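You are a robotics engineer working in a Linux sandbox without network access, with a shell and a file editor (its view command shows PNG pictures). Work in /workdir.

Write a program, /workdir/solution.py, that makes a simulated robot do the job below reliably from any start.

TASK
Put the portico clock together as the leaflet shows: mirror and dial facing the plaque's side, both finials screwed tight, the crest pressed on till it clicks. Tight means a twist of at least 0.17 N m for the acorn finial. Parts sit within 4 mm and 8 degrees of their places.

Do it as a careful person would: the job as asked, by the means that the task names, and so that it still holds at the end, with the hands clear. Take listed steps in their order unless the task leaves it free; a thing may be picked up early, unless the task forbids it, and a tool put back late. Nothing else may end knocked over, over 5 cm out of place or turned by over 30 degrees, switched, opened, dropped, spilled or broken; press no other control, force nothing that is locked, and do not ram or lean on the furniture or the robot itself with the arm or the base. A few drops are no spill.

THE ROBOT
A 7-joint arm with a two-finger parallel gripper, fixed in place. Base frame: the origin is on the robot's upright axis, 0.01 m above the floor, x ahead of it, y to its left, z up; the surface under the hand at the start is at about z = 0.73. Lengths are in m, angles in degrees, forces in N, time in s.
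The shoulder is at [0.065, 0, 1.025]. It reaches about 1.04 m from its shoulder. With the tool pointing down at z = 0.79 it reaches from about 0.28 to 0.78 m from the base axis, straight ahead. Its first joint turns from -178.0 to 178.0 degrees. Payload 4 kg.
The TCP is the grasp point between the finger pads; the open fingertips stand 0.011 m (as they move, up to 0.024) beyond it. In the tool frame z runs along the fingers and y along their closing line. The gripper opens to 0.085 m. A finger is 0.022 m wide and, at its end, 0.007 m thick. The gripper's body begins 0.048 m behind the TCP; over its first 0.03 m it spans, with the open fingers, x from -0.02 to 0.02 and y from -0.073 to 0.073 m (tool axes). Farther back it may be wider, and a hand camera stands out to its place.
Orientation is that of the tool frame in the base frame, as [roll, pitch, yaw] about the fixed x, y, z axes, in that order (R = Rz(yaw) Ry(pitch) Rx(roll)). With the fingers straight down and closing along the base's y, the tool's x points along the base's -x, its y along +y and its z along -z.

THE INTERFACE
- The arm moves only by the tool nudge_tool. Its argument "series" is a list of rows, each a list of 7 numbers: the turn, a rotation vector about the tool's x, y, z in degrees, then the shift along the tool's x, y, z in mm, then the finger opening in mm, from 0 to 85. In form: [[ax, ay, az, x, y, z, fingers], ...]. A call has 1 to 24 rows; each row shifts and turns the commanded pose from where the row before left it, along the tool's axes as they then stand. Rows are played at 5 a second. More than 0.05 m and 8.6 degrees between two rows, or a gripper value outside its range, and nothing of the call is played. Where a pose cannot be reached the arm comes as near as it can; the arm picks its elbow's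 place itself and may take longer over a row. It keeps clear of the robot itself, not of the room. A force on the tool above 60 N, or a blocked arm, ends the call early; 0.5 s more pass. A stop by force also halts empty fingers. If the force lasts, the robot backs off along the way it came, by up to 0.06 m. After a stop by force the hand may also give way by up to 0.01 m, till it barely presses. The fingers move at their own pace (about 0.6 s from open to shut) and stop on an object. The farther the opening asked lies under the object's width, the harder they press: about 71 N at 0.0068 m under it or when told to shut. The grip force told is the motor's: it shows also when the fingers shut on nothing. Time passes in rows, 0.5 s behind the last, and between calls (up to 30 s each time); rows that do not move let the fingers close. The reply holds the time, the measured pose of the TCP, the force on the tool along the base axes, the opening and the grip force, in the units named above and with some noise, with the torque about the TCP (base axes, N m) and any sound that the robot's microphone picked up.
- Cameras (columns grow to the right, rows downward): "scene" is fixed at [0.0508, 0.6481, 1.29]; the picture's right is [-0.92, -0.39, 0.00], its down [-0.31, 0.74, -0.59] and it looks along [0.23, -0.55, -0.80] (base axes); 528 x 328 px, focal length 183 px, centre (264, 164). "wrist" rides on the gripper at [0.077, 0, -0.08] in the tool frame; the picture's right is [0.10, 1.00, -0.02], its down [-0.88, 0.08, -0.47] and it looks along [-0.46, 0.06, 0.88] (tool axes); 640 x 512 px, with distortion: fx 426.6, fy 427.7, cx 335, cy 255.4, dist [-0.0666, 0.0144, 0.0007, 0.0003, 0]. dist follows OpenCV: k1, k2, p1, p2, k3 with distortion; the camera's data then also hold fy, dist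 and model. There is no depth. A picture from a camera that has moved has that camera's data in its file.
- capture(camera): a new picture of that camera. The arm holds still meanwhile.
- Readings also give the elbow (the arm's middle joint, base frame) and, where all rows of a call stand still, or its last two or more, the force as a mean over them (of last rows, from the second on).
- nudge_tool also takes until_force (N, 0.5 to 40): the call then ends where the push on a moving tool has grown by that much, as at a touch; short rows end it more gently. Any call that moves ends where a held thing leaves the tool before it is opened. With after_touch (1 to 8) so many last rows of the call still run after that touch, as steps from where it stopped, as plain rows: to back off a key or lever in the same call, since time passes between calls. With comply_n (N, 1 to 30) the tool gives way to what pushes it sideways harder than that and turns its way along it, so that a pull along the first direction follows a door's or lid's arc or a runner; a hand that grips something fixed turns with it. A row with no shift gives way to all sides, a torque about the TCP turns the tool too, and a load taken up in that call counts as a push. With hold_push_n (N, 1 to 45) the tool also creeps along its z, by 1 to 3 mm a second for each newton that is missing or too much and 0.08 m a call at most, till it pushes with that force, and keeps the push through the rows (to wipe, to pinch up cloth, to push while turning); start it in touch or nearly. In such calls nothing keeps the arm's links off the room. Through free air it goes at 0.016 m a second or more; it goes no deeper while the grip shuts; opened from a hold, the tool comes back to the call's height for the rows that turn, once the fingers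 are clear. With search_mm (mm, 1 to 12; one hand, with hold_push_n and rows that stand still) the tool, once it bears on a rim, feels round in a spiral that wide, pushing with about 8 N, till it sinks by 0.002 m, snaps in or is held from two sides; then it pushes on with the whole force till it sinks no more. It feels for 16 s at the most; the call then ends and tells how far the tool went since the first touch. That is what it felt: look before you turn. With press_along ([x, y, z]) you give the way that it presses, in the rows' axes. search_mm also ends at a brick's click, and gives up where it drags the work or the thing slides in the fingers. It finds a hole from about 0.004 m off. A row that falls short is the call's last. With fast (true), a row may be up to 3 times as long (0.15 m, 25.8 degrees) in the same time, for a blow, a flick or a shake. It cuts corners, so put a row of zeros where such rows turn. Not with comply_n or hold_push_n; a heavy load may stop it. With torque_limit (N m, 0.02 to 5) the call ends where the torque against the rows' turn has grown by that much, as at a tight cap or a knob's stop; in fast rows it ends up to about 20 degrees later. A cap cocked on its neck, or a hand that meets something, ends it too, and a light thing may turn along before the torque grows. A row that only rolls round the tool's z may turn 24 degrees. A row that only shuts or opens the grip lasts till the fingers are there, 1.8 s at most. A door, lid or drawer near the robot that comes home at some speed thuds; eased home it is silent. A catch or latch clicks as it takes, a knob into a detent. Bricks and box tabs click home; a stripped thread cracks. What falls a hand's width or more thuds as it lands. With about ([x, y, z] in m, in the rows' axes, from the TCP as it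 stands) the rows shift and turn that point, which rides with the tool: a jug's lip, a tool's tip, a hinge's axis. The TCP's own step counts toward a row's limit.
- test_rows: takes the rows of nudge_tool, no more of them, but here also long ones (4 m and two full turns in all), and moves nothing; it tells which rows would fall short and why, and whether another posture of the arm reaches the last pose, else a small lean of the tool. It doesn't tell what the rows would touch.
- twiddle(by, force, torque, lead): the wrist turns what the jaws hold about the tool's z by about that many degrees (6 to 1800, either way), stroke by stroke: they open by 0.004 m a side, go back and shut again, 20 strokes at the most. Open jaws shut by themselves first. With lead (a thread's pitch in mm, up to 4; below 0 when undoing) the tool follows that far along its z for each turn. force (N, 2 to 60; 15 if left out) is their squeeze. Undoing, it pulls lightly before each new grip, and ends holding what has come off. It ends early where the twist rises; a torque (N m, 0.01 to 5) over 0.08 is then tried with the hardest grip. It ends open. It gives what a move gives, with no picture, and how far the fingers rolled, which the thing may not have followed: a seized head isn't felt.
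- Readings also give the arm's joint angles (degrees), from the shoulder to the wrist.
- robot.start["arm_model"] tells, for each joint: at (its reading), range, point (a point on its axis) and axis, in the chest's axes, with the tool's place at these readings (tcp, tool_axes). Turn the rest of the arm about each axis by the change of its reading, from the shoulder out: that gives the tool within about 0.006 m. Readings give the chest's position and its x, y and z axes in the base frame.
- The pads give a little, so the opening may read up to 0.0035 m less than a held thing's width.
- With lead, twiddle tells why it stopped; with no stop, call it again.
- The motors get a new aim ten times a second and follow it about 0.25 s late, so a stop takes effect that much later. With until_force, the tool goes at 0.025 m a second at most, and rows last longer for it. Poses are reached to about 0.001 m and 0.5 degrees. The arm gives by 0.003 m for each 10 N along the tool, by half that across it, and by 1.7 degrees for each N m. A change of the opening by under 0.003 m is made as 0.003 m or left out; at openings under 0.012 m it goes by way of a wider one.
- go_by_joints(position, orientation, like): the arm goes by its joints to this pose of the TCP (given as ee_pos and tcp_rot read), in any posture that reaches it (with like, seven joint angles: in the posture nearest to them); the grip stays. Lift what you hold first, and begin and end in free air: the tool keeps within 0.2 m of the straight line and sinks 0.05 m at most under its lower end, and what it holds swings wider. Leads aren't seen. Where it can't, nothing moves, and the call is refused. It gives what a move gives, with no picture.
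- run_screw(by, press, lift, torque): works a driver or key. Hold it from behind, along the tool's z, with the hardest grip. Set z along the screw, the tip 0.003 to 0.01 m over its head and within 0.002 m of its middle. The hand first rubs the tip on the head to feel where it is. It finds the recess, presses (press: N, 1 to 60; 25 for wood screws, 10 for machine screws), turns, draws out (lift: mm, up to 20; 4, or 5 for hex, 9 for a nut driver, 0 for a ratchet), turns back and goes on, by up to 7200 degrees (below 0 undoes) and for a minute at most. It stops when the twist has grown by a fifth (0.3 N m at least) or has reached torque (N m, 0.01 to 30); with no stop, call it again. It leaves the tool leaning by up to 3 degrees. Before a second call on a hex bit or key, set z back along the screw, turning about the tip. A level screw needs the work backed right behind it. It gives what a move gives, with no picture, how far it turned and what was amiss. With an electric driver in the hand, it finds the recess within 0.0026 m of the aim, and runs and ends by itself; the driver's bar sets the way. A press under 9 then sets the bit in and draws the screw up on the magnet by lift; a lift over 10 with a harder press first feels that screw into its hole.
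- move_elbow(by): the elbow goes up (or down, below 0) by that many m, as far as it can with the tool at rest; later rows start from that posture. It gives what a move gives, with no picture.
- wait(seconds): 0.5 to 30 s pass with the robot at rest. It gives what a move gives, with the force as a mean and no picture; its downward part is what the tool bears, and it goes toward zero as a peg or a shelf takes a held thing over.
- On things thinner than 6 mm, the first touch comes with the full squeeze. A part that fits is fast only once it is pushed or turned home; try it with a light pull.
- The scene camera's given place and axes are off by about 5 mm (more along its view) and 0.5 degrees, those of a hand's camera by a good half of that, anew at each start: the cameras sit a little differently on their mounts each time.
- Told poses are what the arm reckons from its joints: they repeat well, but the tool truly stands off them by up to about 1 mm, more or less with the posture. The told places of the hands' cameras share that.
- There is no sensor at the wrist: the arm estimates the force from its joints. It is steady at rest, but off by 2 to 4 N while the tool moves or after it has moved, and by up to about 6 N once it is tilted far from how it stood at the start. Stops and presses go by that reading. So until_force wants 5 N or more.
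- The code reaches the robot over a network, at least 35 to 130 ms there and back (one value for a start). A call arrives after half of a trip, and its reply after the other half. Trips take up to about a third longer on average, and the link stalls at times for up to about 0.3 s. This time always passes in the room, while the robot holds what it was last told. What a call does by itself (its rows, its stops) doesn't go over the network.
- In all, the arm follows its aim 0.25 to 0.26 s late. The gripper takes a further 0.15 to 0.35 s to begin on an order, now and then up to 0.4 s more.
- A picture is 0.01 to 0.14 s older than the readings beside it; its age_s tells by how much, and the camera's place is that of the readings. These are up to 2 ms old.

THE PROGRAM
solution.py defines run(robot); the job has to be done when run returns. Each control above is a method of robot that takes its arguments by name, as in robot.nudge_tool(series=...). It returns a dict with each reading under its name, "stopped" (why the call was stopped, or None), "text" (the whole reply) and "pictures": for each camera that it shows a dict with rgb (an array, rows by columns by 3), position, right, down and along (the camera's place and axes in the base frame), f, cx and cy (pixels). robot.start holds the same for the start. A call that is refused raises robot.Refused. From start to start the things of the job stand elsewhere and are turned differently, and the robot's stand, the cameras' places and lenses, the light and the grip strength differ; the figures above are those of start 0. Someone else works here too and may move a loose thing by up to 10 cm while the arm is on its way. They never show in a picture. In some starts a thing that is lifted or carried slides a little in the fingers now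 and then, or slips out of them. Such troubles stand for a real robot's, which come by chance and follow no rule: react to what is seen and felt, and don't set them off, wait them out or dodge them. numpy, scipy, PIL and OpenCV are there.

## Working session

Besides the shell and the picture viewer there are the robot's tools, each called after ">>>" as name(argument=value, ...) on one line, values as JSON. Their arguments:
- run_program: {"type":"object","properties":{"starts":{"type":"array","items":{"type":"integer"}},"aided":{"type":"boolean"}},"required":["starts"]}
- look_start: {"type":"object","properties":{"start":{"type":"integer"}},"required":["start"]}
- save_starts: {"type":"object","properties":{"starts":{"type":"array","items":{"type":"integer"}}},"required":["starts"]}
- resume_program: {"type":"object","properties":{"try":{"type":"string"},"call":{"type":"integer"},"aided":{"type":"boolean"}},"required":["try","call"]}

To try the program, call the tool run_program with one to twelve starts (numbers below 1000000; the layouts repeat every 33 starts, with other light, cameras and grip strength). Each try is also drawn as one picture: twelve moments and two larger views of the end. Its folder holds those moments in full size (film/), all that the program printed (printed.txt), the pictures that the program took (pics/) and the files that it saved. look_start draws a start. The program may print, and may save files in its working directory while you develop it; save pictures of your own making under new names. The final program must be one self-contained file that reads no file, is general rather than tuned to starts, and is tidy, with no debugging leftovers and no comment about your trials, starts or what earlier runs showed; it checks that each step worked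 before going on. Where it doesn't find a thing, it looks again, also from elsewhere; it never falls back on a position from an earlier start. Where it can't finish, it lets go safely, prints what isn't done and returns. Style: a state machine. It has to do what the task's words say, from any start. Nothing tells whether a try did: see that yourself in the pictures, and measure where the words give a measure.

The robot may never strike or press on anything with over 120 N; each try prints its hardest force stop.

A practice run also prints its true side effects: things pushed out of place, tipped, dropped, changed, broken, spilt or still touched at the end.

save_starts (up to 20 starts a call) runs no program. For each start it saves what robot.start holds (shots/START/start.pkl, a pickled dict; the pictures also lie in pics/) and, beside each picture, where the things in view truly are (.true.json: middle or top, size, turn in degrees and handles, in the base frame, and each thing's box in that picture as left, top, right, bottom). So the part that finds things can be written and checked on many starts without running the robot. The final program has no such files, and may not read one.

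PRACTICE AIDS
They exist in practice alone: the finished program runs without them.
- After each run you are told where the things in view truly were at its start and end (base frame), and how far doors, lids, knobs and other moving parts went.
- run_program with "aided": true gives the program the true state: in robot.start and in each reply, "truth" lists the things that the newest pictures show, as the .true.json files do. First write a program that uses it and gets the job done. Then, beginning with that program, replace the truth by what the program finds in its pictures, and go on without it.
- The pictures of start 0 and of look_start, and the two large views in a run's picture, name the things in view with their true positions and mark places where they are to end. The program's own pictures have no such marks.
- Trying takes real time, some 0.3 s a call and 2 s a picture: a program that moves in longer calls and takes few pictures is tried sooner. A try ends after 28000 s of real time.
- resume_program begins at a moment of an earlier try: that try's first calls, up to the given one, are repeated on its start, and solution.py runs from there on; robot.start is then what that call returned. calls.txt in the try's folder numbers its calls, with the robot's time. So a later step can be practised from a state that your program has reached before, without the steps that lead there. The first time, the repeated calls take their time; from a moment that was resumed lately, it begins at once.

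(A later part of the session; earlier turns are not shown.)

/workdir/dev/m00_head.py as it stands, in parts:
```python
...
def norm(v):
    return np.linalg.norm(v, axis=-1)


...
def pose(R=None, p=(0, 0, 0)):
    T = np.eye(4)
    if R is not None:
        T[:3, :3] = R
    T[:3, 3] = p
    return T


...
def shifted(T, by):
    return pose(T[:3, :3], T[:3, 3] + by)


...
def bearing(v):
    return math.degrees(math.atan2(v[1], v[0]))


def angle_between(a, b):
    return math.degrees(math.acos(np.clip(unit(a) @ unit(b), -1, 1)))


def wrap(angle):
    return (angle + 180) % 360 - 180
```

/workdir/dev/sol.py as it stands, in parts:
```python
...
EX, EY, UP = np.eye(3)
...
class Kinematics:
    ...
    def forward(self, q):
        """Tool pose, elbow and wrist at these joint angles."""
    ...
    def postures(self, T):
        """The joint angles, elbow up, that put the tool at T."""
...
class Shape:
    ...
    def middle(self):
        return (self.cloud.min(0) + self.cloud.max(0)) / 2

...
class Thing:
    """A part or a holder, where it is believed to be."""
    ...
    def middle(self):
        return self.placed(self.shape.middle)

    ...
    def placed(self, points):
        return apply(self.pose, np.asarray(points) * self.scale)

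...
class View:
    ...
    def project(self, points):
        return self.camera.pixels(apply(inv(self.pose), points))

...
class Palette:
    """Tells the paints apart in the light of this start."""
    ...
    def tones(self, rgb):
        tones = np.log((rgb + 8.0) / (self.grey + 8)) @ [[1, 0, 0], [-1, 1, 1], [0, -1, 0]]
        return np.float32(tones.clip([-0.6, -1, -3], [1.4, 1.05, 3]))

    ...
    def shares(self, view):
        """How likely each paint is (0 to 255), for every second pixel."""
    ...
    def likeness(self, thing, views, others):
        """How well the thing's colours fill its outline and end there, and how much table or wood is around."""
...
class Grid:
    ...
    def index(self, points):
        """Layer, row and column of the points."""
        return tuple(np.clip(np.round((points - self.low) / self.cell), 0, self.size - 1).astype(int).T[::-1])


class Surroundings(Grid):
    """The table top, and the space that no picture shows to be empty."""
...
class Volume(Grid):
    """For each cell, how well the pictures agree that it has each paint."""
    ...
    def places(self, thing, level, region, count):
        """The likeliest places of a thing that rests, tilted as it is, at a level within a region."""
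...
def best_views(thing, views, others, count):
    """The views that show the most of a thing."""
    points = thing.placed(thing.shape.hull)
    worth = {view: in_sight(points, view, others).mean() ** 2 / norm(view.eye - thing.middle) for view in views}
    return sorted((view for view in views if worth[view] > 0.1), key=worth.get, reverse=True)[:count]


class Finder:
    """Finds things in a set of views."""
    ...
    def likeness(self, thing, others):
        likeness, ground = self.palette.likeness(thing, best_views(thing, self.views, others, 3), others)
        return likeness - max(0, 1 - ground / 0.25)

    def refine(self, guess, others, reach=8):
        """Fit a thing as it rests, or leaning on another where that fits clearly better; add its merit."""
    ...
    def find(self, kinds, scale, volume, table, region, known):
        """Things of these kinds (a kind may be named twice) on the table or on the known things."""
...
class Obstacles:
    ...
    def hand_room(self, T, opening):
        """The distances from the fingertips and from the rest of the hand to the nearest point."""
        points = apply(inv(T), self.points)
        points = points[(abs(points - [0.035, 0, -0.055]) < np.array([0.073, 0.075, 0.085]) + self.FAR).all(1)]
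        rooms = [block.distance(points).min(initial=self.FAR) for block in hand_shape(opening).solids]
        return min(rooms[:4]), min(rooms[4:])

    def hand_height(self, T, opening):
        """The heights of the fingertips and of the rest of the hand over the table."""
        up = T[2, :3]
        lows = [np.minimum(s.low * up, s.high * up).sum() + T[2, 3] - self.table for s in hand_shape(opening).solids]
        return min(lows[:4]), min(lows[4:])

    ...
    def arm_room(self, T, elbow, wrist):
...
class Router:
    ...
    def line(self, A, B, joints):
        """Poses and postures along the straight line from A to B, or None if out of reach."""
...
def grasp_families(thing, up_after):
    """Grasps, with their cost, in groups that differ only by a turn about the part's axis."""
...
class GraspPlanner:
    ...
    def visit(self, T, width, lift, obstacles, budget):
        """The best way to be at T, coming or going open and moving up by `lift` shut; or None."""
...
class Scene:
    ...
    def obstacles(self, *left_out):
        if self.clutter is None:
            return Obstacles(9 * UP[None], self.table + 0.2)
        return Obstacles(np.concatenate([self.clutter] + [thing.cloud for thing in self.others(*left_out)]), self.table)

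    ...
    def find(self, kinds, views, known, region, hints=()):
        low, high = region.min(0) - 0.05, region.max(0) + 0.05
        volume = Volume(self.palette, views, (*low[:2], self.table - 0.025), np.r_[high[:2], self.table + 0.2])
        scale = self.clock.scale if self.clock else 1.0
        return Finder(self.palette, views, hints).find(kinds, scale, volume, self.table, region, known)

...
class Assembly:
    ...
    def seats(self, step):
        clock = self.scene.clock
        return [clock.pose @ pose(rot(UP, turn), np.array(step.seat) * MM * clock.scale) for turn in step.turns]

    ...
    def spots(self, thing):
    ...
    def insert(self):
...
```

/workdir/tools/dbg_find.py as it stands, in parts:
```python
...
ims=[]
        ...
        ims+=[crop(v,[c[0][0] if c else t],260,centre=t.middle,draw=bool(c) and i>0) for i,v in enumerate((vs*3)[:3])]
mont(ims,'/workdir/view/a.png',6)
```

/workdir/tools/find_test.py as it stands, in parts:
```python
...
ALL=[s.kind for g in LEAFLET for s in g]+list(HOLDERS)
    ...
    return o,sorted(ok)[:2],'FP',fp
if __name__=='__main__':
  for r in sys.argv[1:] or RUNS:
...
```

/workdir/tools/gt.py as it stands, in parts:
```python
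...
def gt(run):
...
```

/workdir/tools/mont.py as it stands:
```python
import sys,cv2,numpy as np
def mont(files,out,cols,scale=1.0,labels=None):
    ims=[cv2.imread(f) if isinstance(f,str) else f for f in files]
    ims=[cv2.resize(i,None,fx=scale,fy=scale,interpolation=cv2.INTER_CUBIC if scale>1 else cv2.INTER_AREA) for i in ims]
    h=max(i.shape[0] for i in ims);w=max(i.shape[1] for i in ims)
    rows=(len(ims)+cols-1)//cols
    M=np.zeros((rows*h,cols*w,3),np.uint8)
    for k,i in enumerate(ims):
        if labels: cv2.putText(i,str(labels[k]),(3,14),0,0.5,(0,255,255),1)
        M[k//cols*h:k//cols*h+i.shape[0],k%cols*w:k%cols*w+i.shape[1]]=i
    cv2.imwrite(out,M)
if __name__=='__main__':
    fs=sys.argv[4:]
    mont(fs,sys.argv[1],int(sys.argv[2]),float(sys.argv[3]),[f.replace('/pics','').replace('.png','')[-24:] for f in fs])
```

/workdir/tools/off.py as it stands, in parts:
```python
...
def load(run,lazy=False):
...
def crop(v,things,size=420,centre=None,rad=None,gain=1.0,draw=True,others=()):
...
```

View /workdir/runs/010_start14/film.png

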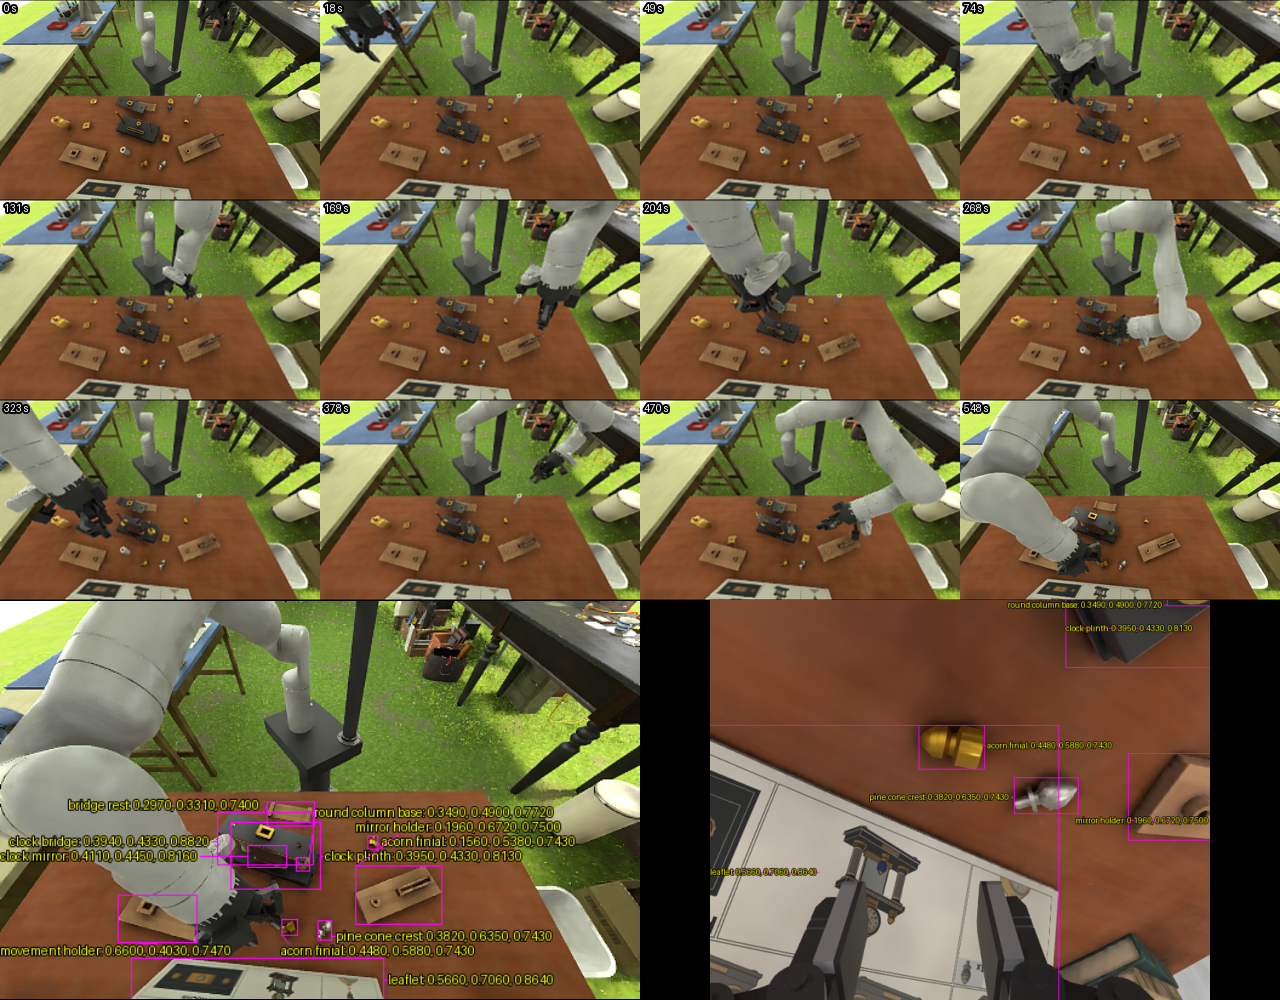

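```bash
cd /workdir && for s in 10 14 16; do grep -B2 "^load" runs/010_start$s/log.txt | grep nudge | sed 's/.* w/w/; s/ q.*//' | head -12| paste -sd' '; done; grep -B4 -A6 "BLOCKED" runs/010_start14/log.txt | grep -v capture| cut -c1-330; cat > tools/st.py <<'EOF'
from off import *
import time
def state(run,n=None):
    fs=sorted(glob.glob(f'/workdir/runs/{run}/st_*.pk'))
    m,s=pickle.load(open(fs[-1] if n is None else f'/workdir/runs/{run}/st_{int(n):04d}.pk','rb'));return m
EOF
cd tools; python - <<'EOF'
from st import *
for r in ('010_start14','010_start10'):
  m=state(r);sc=m.scene;print(sc.clock.scale)
  for th in [t for t in sc.things if t.kind in('finial','crest')]:
    sp=m.spots(th);fam=grasp_families(th,UP);ob=sc.obstacles(th)
    print(th.kind,th.middle,np.round(sp,2).tolist(),len(fam),round(wrap(bearing(th.pose[:3,2])-bearing(th.middle-sc.kinematics.shoulder))))
    for c,g in fam:
        T=th.pose@g[0].pose;v=m.planner.visit(T,g[0].width,.03,ob,25)
        print('   ',round(c,1),round(angle_between(T[:3,2],-UP)),round(angle_between(g[0].pose[:3,2],-UP)),len(sc.kinematics.postures(T)),np.round(np.r_[ob.hand_height(T,g[0].width),ob.hand_height(pose(None,sp[0])@g[0].pose,g[0].width)]*1e3),v and round(v.cost,1))
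    break
EOF
```

```text
w25.2/30 w5.6/49 w33.2/30 w33.6/30 w22.4/32 w22.8/31 w31.2/30 w24.4/0 w23.2/31
w25.7/26 w6.0/42 w34.3/26 w34.0/26 w22.4/26 w22.8/26 w24.8/0 w32.0/27 w24.0/36
w25.2/42 w5.8/71 w34.6/44 w34.6/43 w34.6/43 w34.6/44 w34.6/44 w34.6/44 w33.8/43 w32.8/39
== insert @89 cpu46
  #90 nudge3  t207.2/223 p[0.4126,0.4413,0.8886] F[-0.72,-0.64,2.52] w5.6/43 q[39,45,-23,73,17,66,65] 
err [0.2,-0.8,-2.0,0.1,0.1,-0.1]
  #91 nudge10 {'until_force': 6} t209.1/225 p[0.4129,0.4415,0.8885] F[-0.6,-0.8,0.9] w5.6/42 q[39,45,-23,73,17,66,65] stopped in row 6: the force on the tool changed by as much as was asked; the commanded pose now lies on the row's line,as far along as the tool got
BLOCKED at 4.9
  #93 nudge2 {'hold_push_n': 8,'search_mm': 4,'press_along': [-0.0,0.0,1.0]} t223.8/247 p[0.4101,0.4429,0.8741] F[0.09,-1.17,6.52] w5.6/42 q[39,44,-23,77,18,61,64] the tool went since the first touch: [-0.0027,0.0011,-0.014] | stopped in row 2: it sank and bears again,or is held from two sides; the commanded pose is now the meas
found at [3.0,-1.8,9.5,-1.3,1.1,0.1]
  #94 nudge10 {'until_force': 6} t225.6/249 p[0.4101,0.443,0.8741] F[-1.8,0.2,0.5] w5.6/43 q[39,44,-23,76,18,61,64] stopped in row 6: the force on the tool changed by as much as was asked; the commanded pose now lies on the row's line,as far along as the tool got
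seated at 4.9
== release @94 cpu46
--
== insert @250 cpu65
  #251 nudge3  t522.8/523 p[0.3933,0.4307,0.9343] F[0.36,-0.21,-1.52] w24.0/35 q[35,41,-33,74,23,71,59] 
err [-0.1,-1.4,0.6,-0.1,-0.1,0.1]
  #252 nudge10 {'until_force': 6} t524.6/527 p[0.3933,0.4306,0.9326] F[0.8,-0.1,-0.6] w24.0/35 q[35,41,-33,74,23,71,59] stopped in row 6: the force on the tool changed by as much as was asked; the commanded pose now lies on the row's line,as far along as the tool got
BLOCKED at 0.7
  #254 nudge2 {'hold_push_n': 8,'search_mm': 4,'press_along': [0.01,-0.0,1.0]} t529.4/544 p[0.3936,0.4337,0.9091] F[1.05,0.41,2.91] w24.0/34 q[37,43,-31,76,26,68,57] the tool went since the first touch: [0.0004,0.0023,-0.0232] | stopped in row 2: it sank and bears again,or is held from two sides; the commanded pose is now the me
found at [2.3,0.7,22.7,-1.0,-2.3,-0.2]
  #255 nudge5 {'until_force': 6} t531.0/549 p[0.3938,0.4338,0.9091] F[1.7,-0.6,-2.2] w24.0/35 q[37,43,-31,76,26,68,57] stopped in row 5: the force on the tool changed by as much as was asked; the commanded pose now lies on the row's line,as far along as the tool got
seated at -0.5
== release @255 cpu65
0.9700880100691227
crest [0.38 0.63 0.74] [[0.2, 0.41, 0.73], [0.02, 0.57, 0.73], [0.03, 0.47, 0.73], [0.54, 0.26, 0.73]] 36 137
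    2.4 43 40 2 [ 1. -0. 12. 36.] None
    2.4 43 40 2 [ 1. 24. 12. 17.] 0.6
    2.4 38 45 2 [ 2. 11. 12. 33.] 0.9
    2.4 38 45 2 [ 2. 27. 12.  6.] 0.5
    2.4 48 35 2 [  1. -12.  12.  39.] None
    2.4 48 35 2 [ 1. 21. 12. 29.] 0.7
    2.4 33 50 2 [ 1. 23. 12. 30.] 0.4
    2.4 33 50 2 [ 1. 29. 12. -6.] 0.4
    2.5 53 30 2 [ 2. 18. 13. 41.] 1.3
    2.5 53 30 2 [  2. -23.  13.  42.] None
    2.5 28 55 2 [ 2. 32. 12. 27.] 0.3
    2.5 28 55 2 [  2.  32.  12. -17.] 0.3
    2.5 58 25 2 [ 1. 15. 13. 45.] 2.0
    2.5 58 25 2 [  1. -34.  13.  45.] None
    2.6 23 60 2 [ 2. 34. 12. 24.] 0.2
    2.6 23 60 2 [  2.  34.  12. -28.] 0.3
    2.6 63 20 2 [  1. -45.  14.  47.] None
    2.6 63 20 2 [ 1. 11. 14. 47.] 5.5
    2.7 18 65 2 [  2.  36.  12. -38.] 4.1
    2.7 18 65 2 [ 2. 36. 12. 21.] 0.2
    2.8 68 15 2 [ 2.  8. 14. 50.] None
    2.8 68 15 2 [  1. -55.  14.  50.] None
    2.8 13 70 2 [ 1. 37. 13. 18.] 0.1
    2.8 13 70 2 [  1.  37.  13. -48.] None
    2.9 73 10 2 [  1. -65.  15.  52.] None
    2.9 73 10 2 [ 1.  2. 15. 52.] None
    3.0 8 75 1 [ 1. 39. 13. 10.] 0.1
    3.0 8 75 1 [  1.  39.  13. -58.] None
    3.1 78 5 2 [ 2. -6. 16. 54.] None
    3.1 78 5 2 [  2. -75.  16.  54.] None
    3.2 3 80 1 [ 1. 40. 14.  3.] 0.1
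    3.2 3 80 1 [  1.  40.  14. -66.] None
    3.5 2 85 1 [ 1. 40. 14. -5.] 1.0
    3.5 2 85 1 [  1.  40.  14. -74.] None
    3.8 7 90 0 [  1.  39.  15. -12.] None
    3.8 7 90 0 [  1.  39.  15. -82.] None
0.950552638257935
crest [0.6  0.11 0.76] [[0.64, 0.02, 0.75], [0.56, -0.04, 0.75], [0.66, -0.08, 0.75], [0.63, -0.18, 0.75]] 36 -81
    2.4 43 40 2 [ 2. -0. 12. 36.] None
    2.4 43 40 2 [ 2. 24. 12. 17.] 0.4
    2.4 38 45 2 [ 2. 11. 11. 33.] 0.5
    2.4 38 45 2 [ 2. 27. 11.  5.] 0.5
    2.4 48 35 2 [  1. -12.  12.  39.] None
    2.4 48 35 2 [ 1. 21. 12. 29.] 0.3
    2.4 33 50 2 [ 1. 23. 11. 30.] 0.6
    2.4 33 50 2 [ 1. 29. 11. -6.] 0.6
    2.5 53 30 2 [ 2. 18. 12. 40.] 0.4
    2.5 53 30 2 [  2. -23.  12.  41.] None
    2.5 28 55 2 [ 1. 32. 11. 26.] 0.6
    2.5 28 55 2 [  2.  32.  11. -17.] 0.6
    2.5 58 25 2 [ 2. 15. 13. 44.] 0.7
    2.5 58 25 2 [  2. -34.  13.  44.] None
    2.6 23 60 2 [ 1. 34. 12. 23.] 0.6
    2.6 23 60 2 [  1.  34.  12. -28.] 0.6
    2.6 63 20 2 [  1. -45.  13.  47.] None
    2.6 63 20 2 [ 1. 11. 13. 47.] 1.2
    2.7 18 65 2 [  2.  36.  12. -39.] 0.6
    2.7 18 65 2 [ 2. 36. 12. 20.] 0.6
    2.8 68 15 2 [ 1.  8. 14. 49.] 1.6
    2.8 68 15 2 [  1. -55.  14.  49.] None
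    2.8 13 70 2 [ 1. 37. 12. 17.] 1.0
    2.8 13 70 2 [  1.  37.  12. -49.] 1.0
    2.9 73 10 2 [  1. -65.  14.  51.] None
    2.9 73 10 2 [ 1.  2. 14. 51.] None
    3.0 8 75 1 [ 1. 39. 13. 10.] None
    3.0 8 75 1 [  1.  39.  13. -58.] None
    3.1 78 5 0 [ 1. -6. 15. 53.] None
    3.1 78 5 0 [  1. -75.  15.  53.] None
    3.2 3 80 1 [ 2. 40. 13.  2.] None
    3.2 3 80 1 [  2.  40.  13. -67.] None
    3.5 2 85 1 [ 2. 40. 14. -5.] None
    3.5 2 85 1 [  2.  40.  14. -75.] None
    3.8 7 90 1 [  2.  39.  15. -12.] None
    3.8 7 90 1 [  2.  39.  15. -82.] None
```

```bash
cd /workdir/tools; cat > dbg_plan.py <<'EOF'
from st import *
r,n,k=sys.argv[1:4]
m=state(r,n if n!='-' else None);sc=m.scene
for th in [t for t in sc.things if t.kind==k]:
    fam=grasp_families(th,UP);ob=sc.obstacles(th);o=[]
    print(th.kind,th.middle,len(fam),round(wrap(bearing(th.pose[:3,2])-bearing(th.middle-sc.kinematics.shoulder))))
    for c,g in fam:
        T=th.pose@g[0].pose;v=m.planner.visit(T,g[0].width,.03,ob,25)
        h=ob.hand_height(T,g[0].width)[1],ob.hand_height(pose(None,sc.table*UP)@g[0].pose,g[0].width)[1]
        if min(h)>-.012: o.append(f'{c:.1f} {angle_between(T[:3,2],-UP):.0f}/{angle_between(g[0].pose[:3,2],-UP):.0f} n{len(sc.kinematics.postures(T))} h{h[0]*1e3:.0f}/{h[1]*1e3:.0f} {v and round(v.cost,1)}')
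    print(' | '.join(o))
EOF
python dbg_plan.py 010_start14 - finial; python dbg_plan.py 010_start10 - finial
```

```text
finial [0.45 0.59 0.74] 28 -69
3.3 32/70 n0 h25/6 None | 3.4 37/65 n0 h13/10 None | 3.4 27/75 n0 h32/-1 None | 3.5 42/60 n0 h2/13 None | 3.5 22/80 n0 h34/-9 None | 3.7 47/55 n0 h-9/16 None | 3.7 72/30 n0 h4/29 None | 3.8 77/25 n0 h-5/33 None | 3.8 67/35 n0 h8/18 None | 3.8 62/40 n0 h12/7 None | 3.8 57/45 n0 h15/-5 None
finial [0.16 0.54 0.74] 28 142
3.3 32/70 n2 h25/6 0.7 | 3.4 37/65 n2 h13/10 0.7 | 3.4 27/75 n2 h32/-1 0.6 | 3.5 42/60 n2 h2/13 None | 3.5 22/80 n2 h34/-9 0.4 | 3.7 47/55 n2 h-9/16 None | 3.7 72/30 n1 h4/29 None | 3.8 77/25 n1 h-5/33 None | 3.8 67/35 n1 h8/18 0.6 | 3.8 62/40 n1 h12/7 0.6 | 3.8 57/45 n1 h15/-5 0.6
finial [0.24 0.51 0.76] 28 -80
3.4 32/70 n2 h25/6 None | 3.4 27/75 n2 h32/-1 None | 3.4 37/65 n2 h13/10 None | 3.5 22/80 n2 h34/-9 1.1 | 3.7 42/60 n2 h2/13 None | 3.8 72/30 n2 h4/29 None | 3.8 77/25 n2 h-5/33 None | 3.9 67/35 n2 h8/18 None | 3.9 47/55 n2 h-9/16 None | 4.0 62/40 n2 h12/7 None | 4.3 57/45 n2 h15/-5 None
finial [0.45 0.16 0.76] 28 -117
3.4 32/70 n2 h25/6 None | 3.4 27/75 n2 h32/-1 None | 3.4 37/65 n2 h13/10 None | 3.5 22/80 n2 h34/-9 None | 3.7 42/60 n2 h2/13 None | 3.8 72/30 n1 h4/29 None | 3.8 77/25 n1 h-5/33 None | 3.9 67/35 n1 h8/18 None | 3.9 47/55 n2 h-9/16 None | 4.0 62/40 n1 h12/7 None | 4.3 57/45 n1 h15/-5 None
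```

```bash
cd /workdir; ls runs/010_start14/film; python - <<'EOF'
import cv2,glob,sys
sys.path.insert(0,'tools')
from mont import mont
fs=sorted(glob.glob('runs/010_start14/film/*'));print(cv2.imread(fs[0]).shape)
EOF
```

```text
00_0s.png
01_18s.png
02_49s.png
03_74s.png
04_131s.png
05_169s.png
06_204s.png
07_268s.png
08_323s.png
09_378s.png
10_470s.png
11_548s.png
(400, 640, 3)
```

```bash
cd /workdir/tools; cat > mapview.py <<'EOF'
from st import *
def draw(m,extra=()):
    sc=m.scene
    im=cv2.resize(np.uint8(np.dstack([(sc.floor>0)*70]*3)),None,fx=6,fy=6,interpolation=0);P=lambda p:np.int32((p[...,:2]-[-.505,-.605])*600)
    cl=sc.clutter
    for p in cl[np.argsort(cl[:,2])]: cv2.circle(im,P(p),3,(0,int((p[2]-sc.table)*800),255),-1)
    for r in (.4,.5,.6,.7): cv2.circle(im,P(sc.kinematics.shoulder),int(r*600),(120,60,60))
    for w in sc.everything: cv2.polylines(im,[cv2.convexHull(P(w.cloud))],True,(255,255,0))
    for w in extra: cv2.polylines(im,[cv2.convexHull(P(w.cloud))],True,(0,255,0))
    im=im[::-1].copy()
    for w in sc.everything: p=P(w.middle);cv2.putText(im,w.kind[:3],(p[0]+6,len(im)-p[1]),0,.4,(255,255,255))
    return im[150:950,200:1000]
if __name__=='__main__':
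    mont([draw(state(*a.split(':'))) for a in sys.argv[1:]],'/workdir/view/a.png',2,.85)
EOF
python mapview.py 010_start16:131 010_start12; python - <<'EOF'
from st import *
m=state('010_start16',131);sc=m.scene;step=m.todo[0];print(step.seat)
th=[t for t in sc.things if t.kind=='base'][0];ob=sc.obstacles(th);K=sc.kinematics
for c,g in grasp_families(th,UP)[8:22]:
    o=[]
    for S in m.seats(step):
        T=S@g[0].pose;q=K.postures(T)
        if not q: continue
        r=np.min([ob.hand_room(shifted(T,h*UP),g[0].width) for h in np.arange(0,.147,.012)],0)*1e3
        if min(r)>.5: o.append(f'{r[0]:.0f},{r[1]:.0f},a{ob.arm_room(T,*K.forward(q[0])[1:])*1e3:.0f},l{int(bool(m.router.line(T,shifted(T,.147*UP),q[0])))}')
    print(round(c,1),round(angle_between(g[0].pose[:3,2],-UP)),*o)
EOF
```

```text
(76, 0, 31)
1.8 20
2.1 25
2.1 25
2.4 30
2.4 30
2.6 35
2.6 35
2.8 40
2.8 40
3.1 45
3.1 45
3.4 50
3.4 50
3.9 55
```

View /workdir/view/a.png

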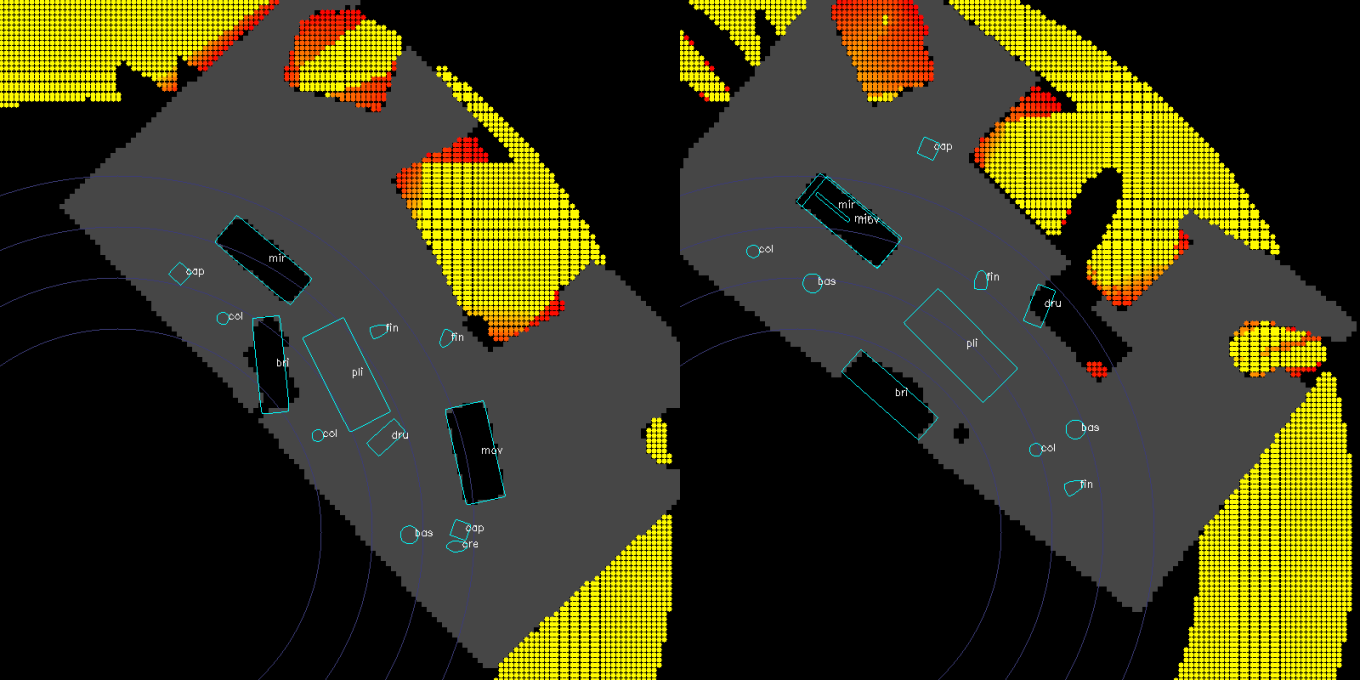

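```bash
cd /workdir/tools; cat dbg_find.py; cat > shares.py <<'EOF'
from gt import *
COL=np.float32([[60,60,60],[255,255,255],[0,220,255],[90,140,180],[255,0,0],[30,30,130],[0,200,0],[200,0,200]])
cam,V=load(sys.argv[1]);P=Palette(V[:18]);print(P.grey,P.paints[-1]);ims=[]
for i in sys.argv[2:]:
    v=V[int(i)];ims+=[v.rgb[...,::-1],cv2.resize(np.uint8(P.shares(v)/255@COL),(640,512),interpolation=0)]
mont(ims[::2]+ims[1::2],'/workdir/view/a.png',len(ims)//2,.7)
EOF
python shares.py 010_start12 1 3 9; python find_test.py 010_start12
```

```text
from find_test import *
ims=[]
for a in sys.argv[1:]:
    r,k=a.split(':');r=[x for x in RUNS if x.endswith('t'+r)][0]
    cam,V,W=gt(r);P=Palette(V);sol.TRACE.clear();z0=W[0].pose[2,3]
    top=Surroundings(P,V,.74).top;vol=Volume(P,V,(*top.min(0)[:2],.715),np.r_[top.max(0)[:2],.93]);f=Finder(P,V)
    T=[t for t in W if t.kind==k];O=[t for t in W if t.kind!=k]
    f.find([k]*len(T),W[0].scale,vol,z0,top,O)
    for t in T:
        vs=best_views(t,V,O,4);print(a,'true z',round((t.cloud[:,2].min()-z0)*1e3,1),np.round(P.likeness(t,vs,O),2),round(f.refine(t,O)[1],2),len(vs))
        c=[(p,m) for p,m,_,_ in sol.TRACE if norm(p.middle-t.middle)<.05][:4]
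        for p,m in c: print('   ',round(m,2),np.round(P.likeness(p,vs,O),2),np.round(err(p,t)),'z',round((p.cloud[:,2].min()-z0)*1e3))
        ims+=[crop(v,[c[0][0] if c else t],260,centre=t.middle,draw=bool(c) and i>0) for i,v in enumerate((vs*3)[:3])]
mont(ims,'/workdir/view/a.png',6)
[70. 58. 49.] (array([ 0.45, -0.1 ,  0.15], dtype=float32), (0.06, 0.05, 0.25))
010_start12 [-3.5 -3.   0.  -0.2 -0.1 -0.3] plin0.63:0.9 base0.50:1.3 colu0.84:1.2 capi0.81:1.3 base0.49:1.8 colu0.81:1.6 capi0.81:1.7 brid0.71:1.9 mirr0.72:2.2 urn0.78:1.0 drum0.63:1.0 fini0.63:2.1 mirr0.63:1.9 brid0.58:0.6 fini0.64:0.6 move0.66:1.5 cres0.55:1.9
12 0.997 ['capital 558mm 44deg m0.78', 'mirror holder 1mm 180deg m0.67', 'MISSING bridge rest'] [(0.57, 'crest'), (0.58, 'mirror')] FP (0.68, 'movement holder', [0.17, 0.6, 0.75]) 34.1
```

View /workdir/view/a.png

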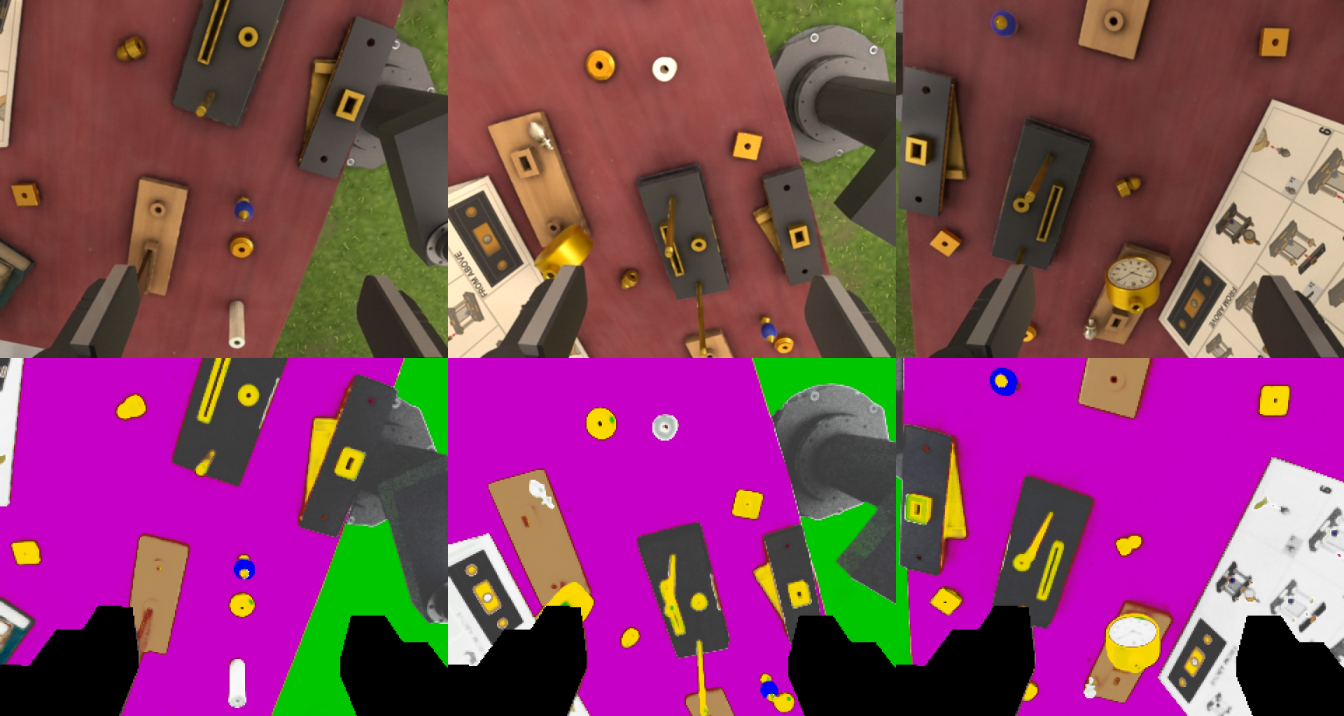

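```bash
cd /workdir/tools; python - <<'EOF'
from find_test import *
for r in ('010_start12','008_start66'):
    cam,V,W=gt(r);P=Palette(V);sol.TRACE.clear();z0=W[0].pose[2,3]
    top=Surroundings(P,V,.74).top;vol=Volume(P,V,(*top.min(0)[:2],.715),np.r_[top.max(0)[:2],.93]);f=Finder(P,V)
    F=f.find(ALL,W[0].scale,vol,z0,top,W[:1])
    print(r,[(t.kind,t.middle.round(2)) for t in W if t.kind in('base','capital','finial')])
    for t,m,_,_ in sol.TRACE:
        if t.kind in('base','capital','finial'): print(t.kind[:3],t.middle.round(2).tolist(),round(angle_between(t.pose[:3,2],UP)),round(m,2),'*'*(t in F),end=' | ')
    print()
EOF
```

```text
010_start12 [('base', array([0.09, 0.49, 0.74])), ('capital', array([0.38, 0.2 , 0.74])), ('base', array([0.6 , 0.2 , 0.74])), ('capital', array([0.32, 0.75, 0.74])), ('finial', array([0.6 , 0.09, 0.74])), ('finial', array([0.42, 0.5 , 0.75]))]
cap [0.32, 0.75, 0.74] 0 0.79 * | fin [0.42, 0.5, 0.75] 102 0.74 * | fin [0.6, 0.09, 0.75] 102 0.72 * | bas [0.09, 0.49, 0.74] 0 0.7 * | bas [0.6, 0.2, 0.74] 0 0.68 * | bas [0.6, 0.2, 0.74] 180 0.63  | bas [0.32, 0.75, 0.74] 180 0.54  | cap [0.6, 0.2, 0.74] 0 0.49  | cap [0.09, 0.49, 0.74] 180 0.47  | cap [0.6, 0.2, 0.74] 180 0.47  | cap [0.09, 0.49, 0.74] 0 0.47  | fin [0.42, 0.49, 0.75] 0 0.47  | bas [0.32, 0.76, 0.74] 0 0.46  | fin [0.6, 0.09, 0.75] 0 0.44  | bas [0.6, 0.09, 0.74] 0 0.44  | fin [0.6, 0.09, 0.75] 102 0.44  | bas [0.6, 0.09, 0.75] 90 0.44  | fin [0.42, 0.5, 0.75] 102 0.43  | cap [0.6, 0.09, 0.75] 90 0.42  | bas [0.42, 0.49, 0.74] 0 0.41  | cap [0.32, 0.75, 0.74] 180 0.41  | fin [0.31, 0.75, 0.75] 102 0.41  | bas [0.42, 0.49, 0.75] 90 0.39  | fin [0.42, 0.48, 0.75] 102 0.37  | cap [0.42, 0.49, 0.74] 0 0.36  | fin [0.6, 0.2, 0.75] 102 0.35  | cap [0.42, 0.49, 0.75] 90 0.35  |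 
008_start66 [('base', array([0.64, 0.15, 0.74])), ('capital', array([0.18, 0.45, 0.74])), ('base', array([0.34, 0.43, 0.74])), ('capital', array([0.14, 0.56, 0.74])), ('finial', array([0.22, 0.72, 0.74])), ('finial', array([0.57, 0.24, 0.74]))]
cap [0.18, 0.45, 0.74] 0 0.79 * | cap [0.14, 0.56, 0.74] 0 0.78 * | fin [0.57, 0.24, 0.74] 102 0.71 * | fin [0.22, 0.72, 0.74] 102 0.67 * | bas [0.34, 0.43, 0.74] 0 0.59 * | bas [0.18, 0.45, 0.74] 180 0.53  | bas [0.14, 0.56, 0.74] 180 0.53  | cap [0.57, 0.24, 0.75] 90 0.5  | bas [0.57, 0.24, 0.75] 90 0.48  | cap [0.18, 0.45, 0.74] 180 0.48  | bas [0.18, 0.44, 0.74] 0 0.48  | fin [0.57, 0.25, 0.75] 0 0.46  | bas [0.14, 0.56, 0.74] 0 0.46  | cap [0.57, 0.24, 0.75] 90 0.44  | fin [0.57, 0.24, 0.74] 102 0.43  | bas [0.57, 0.24, 0.75] 90 0.42  | bas [0.22, 0.72, 0.75] 90 0.42  | cap [0.56, 0.24, 0.75] 90 0.42  | bas [0.22, 0.72, 0.75] 90 0.4  | fin [0.22, 0.72, 0.74] 102 0.39  | fin [0.13, 0.57, 0.74] 102 0.39  | cap [0.57, 0.24, 0.75] 90 0.39  | fin [0.14, 0.56, 0.74] 102 0.37  | cap [0.13, 0.56, 0.74] 180 0.37  | cap [0.22, 0.72, 0.75] 90 0.37  | fin [0.18, 0.44, 0.74] 102 0.36  | fin [0.18, 0.44, 0.74] 102 0.35  | 
```

```bash
cd /workdir/tools; python - <<'EOF'
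from find_test import *
ims=[]
for r,i in (('010_start12',(.38,.2)),('008_start66',(.64,.15))):
    cam,V,W=gt(r);P=Palette(V);z0=W[0].pose[2,3]
    t=min(W,key=lambda t:norm(t.middle[:2]-i))
    top=Surroundings(P,V,.74).top;vol=Volume(P,V,(*top.min(0)[:2],.715),np.r_[top.max(0)[:2],.93]);f=Finder(P,V)
    vs=best_views(t,V,W[:1],4)
    print(t.kind,P.likeness(t,vs[:3],W[:1]),f.refine(t,W[:1])[1],vol.cells[(slice(None),*vol.index(t.middle))],[p.middle.round(2) for p in vol.places(Thing(t.kind,np.eye(4),t.scale),z0,top,9)])
    for v in vs:
        p=v.project(t.placed([.01,0,.016])).round().astype(int);print(v.rgb[p[1],p[0]],P.tones(v.rgb[p[1],p[0]]),P.shares(v)[p[1]//2,p[0]//2])
        ims.append(crop(v,[t],200,rad=.04))
mont(ims,'/workdir/view/a.png',4)
EOF
```

```text
capital (np.float64(0.510459555940202), np.float64(0.8389576706626487)) 0.6597865819105913 [  0   0 195 117   0   0   0 112] [array([0.32, 0.75, 0.74]), array([0.6 , 0.2 , 0.74]), array([0.42, 0.49, 0.74]), array([0.38, 0.2 , 0.74]), array([0.6 , 0.09, 0.74]), array([0.09, 0.49, 0.74]), array([0.29, 0.28, 0.74]), array([0.24, 0.57, 0.74]), array([0.21, 0.54, 0.74])]
[246 226 102] [-0.06  0.62  1.28] [  0   0  27   1   0   0 210   0]
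[254 181  55] [0.18 0.97 1.07] [  0   0 249   0   0   0   1   0]
[255 226  72] [-0.03  0.94  1.28] [  0   0 121   0   0   0 104   0]
[255 189  50] [0.15 1.05 1.11] [  0   0 246   0   0   0   2   0]
base (np.float64(0.6128836564402624), np.float64(0.959834221198211)) 0.584997008486684 [  0   0  91 134 127   0  20  68] [array([0.18, 0.45, 0.74]), array([0.14, 0.56, 0.74]), array([0.34, 0.43, 0.74]), array([0.64, 0.15, 0.74]), array([0.56, 0.25, 0.74]), array([0.22, 0.72, 0.74]), array([0.83, 0.28, 0.74]), array([0.31, 0.57, 0.74]), array([0.29, 0.54, 0.74])]
[162 125  64] [0.23 0.49 0.94] [  0   0  39 213   0   0   0   0]
[135 102  49] [0.24 0.53 0.75] [  0   0 104 147   0   0   0   0]
[178 137  66] [0.23 0.55 1.03] [  0   0  56 196   0   0   0   0]
[146 106  55] [0.28 0.47 0.78] [  0   0  32 221   0   0   0   0]
```

```bash
cd /workdir; sed -n '/PLAN mirror/,/== release/p' runs/010_start14/log.txt | grep -v capture | cut -c1-150 | head -24; grep "truth mirror" runs/010_start14/log.txt; cd tools; python - <<'EOF'
from st import *
ims=[]
for r in ('010_start14','010_start16'):
    cam,V=load(r) if r<'010_start16' else (None,None)
    if cam is None: continue
    m=state(r,89);cam.error=m.scene.camera.error
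    for v in V:
        if 80<=v.call<=98:
            t=m.load.at(v.tool);print(v.call);ims.append(crop(v,[t,m.scene.clock],500,rad=.075))
mont(ims,'/workdir/view/a.png',3,.9)
EOF
```

```text
PLAN mirror True [0.3 0.  0.  0.3 0. ]
== pick @78 cpu46
  #79 nudge24  t188.0/204 p[0.1499,0.6406,0.9045] F[0.8,-1.7,0.0] w20.1/0 q[92,53,1,52,19,76,-39] 
  #80 nudge14  t191.4/206 p[0.1572,0.6821,0.9037] F[0.9,-2.0,-0.9] w20.1/0 q[83,63,5,28,-4,90,-95] 
standoff [-0.5,-0.4,-0.0,0.0,0.0,0.0] 0.76
  #82 nudge11 {'until_force': 10} t194.4/208 p[0.1563,0.6825,0.8545] F[0.2,-0.9,1.4] w20.1/0 q[83,64,5,34,-4,82,-95] 
  #83 nudge2  t195.8/209 p[0.1563,0.6826,0.8543] F[0.45,-0.39,1.0] w6.0/42 q[83,64,5,35,-4,82,-95] 
load -0.6 planar [3.9,0.2,0.0,0.0,0.0,0.0] 0.53 free [0.5,0.0,-0.8,-0.0,1.0,-0.0] 0.51
   truth mirror [2.8, -0.6, -0.6] tilt 0.1 0 yaw 165.3 165.0 
  #85 nudge4  t197.6/212 p[0.1573,0.6823,0.884] F[-0.1,-0.1,-2.2] w6.0/42 q[83,63,5,31,-4,86,-95] 
== carry @85 cpu46
  #86 nudge24  t203.5/218 p[0.3956,0.4638,1.027] F[0.3,0.2,0.1] w5.6/42 q[45,40,-21,55,13,87,53] 
  #87 nudge2  t204.5/219 p[0.4129,0.4418,1.0272] F[0.5,-0.1,-0.9] w5.6/42 q[40,39,-24,57,15,86,68] 
  #88 nudge3  t205.8/221 p[0.4135,0.4419,0.8968] F[-0.8,-0.7,-0.6] w5.6/42 q[39,44,-23,72,17,67,65] 
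slip [-2.3,-0.0,2.1,0.0,-1.1,-0.0] 0.6
   truth mirror [-2.3, 3.7, 3.9] tilt 0.1 0 yaw -51.8 -52.0 
clock 0.7 [0.1,-0.0,-0.0,0.0,0.0,-0.1]
   truth plinth [-0.5, -0.3, 0.4] tilt 0.0 0 yaw -51.9 -52.0 
== insert @89 cpu46
  #90 nudge3  t207.2/223 p[0.4126,0.4413,0.8886] F[-0.72,-0.64,2.52] w5.6/43 q[39,45,-23,73,17,66,65] 
err [0.2,-0.8,-2.0,0.1,0.1,-0.1]
  #91 nudge10 {'until_force': 6} t209.1/225 p[0.4129,0.4415,0.8885] F[-0.6,-0.8,0.9] w5.6/42 q[39,45,-23,73,17,66,65] stopped in row 6: the force on t
BLOCKED at 4.9
  #93 nudge2 {'hold_push_n': 8,'search_mm': 4,'press_along': [-0.0,0.0,1.0]} t223.8/247 p[0.4101,0.4429,0.8741] F[0.09,-1.17,6.52] w5.6/42 q[39,44,-23
   truth mirror [-0.2, -0.0, -0.7] tilt 0.0 0 yaw 165.5 166.0 
   truth mirror [2.8, -0.6, -0.6] tilt 0.1 0 yaw 165.3 165.0 
   truth mirror [-2.3, 3.7, 3.9] tilt 0.1 0 yaw -51.8 -52.0 
   truth mirror [-0.4, 0.2, -0.7] tilt 0.0 0 yaw -51.8 -52.0 
81
84
89
92
97
```

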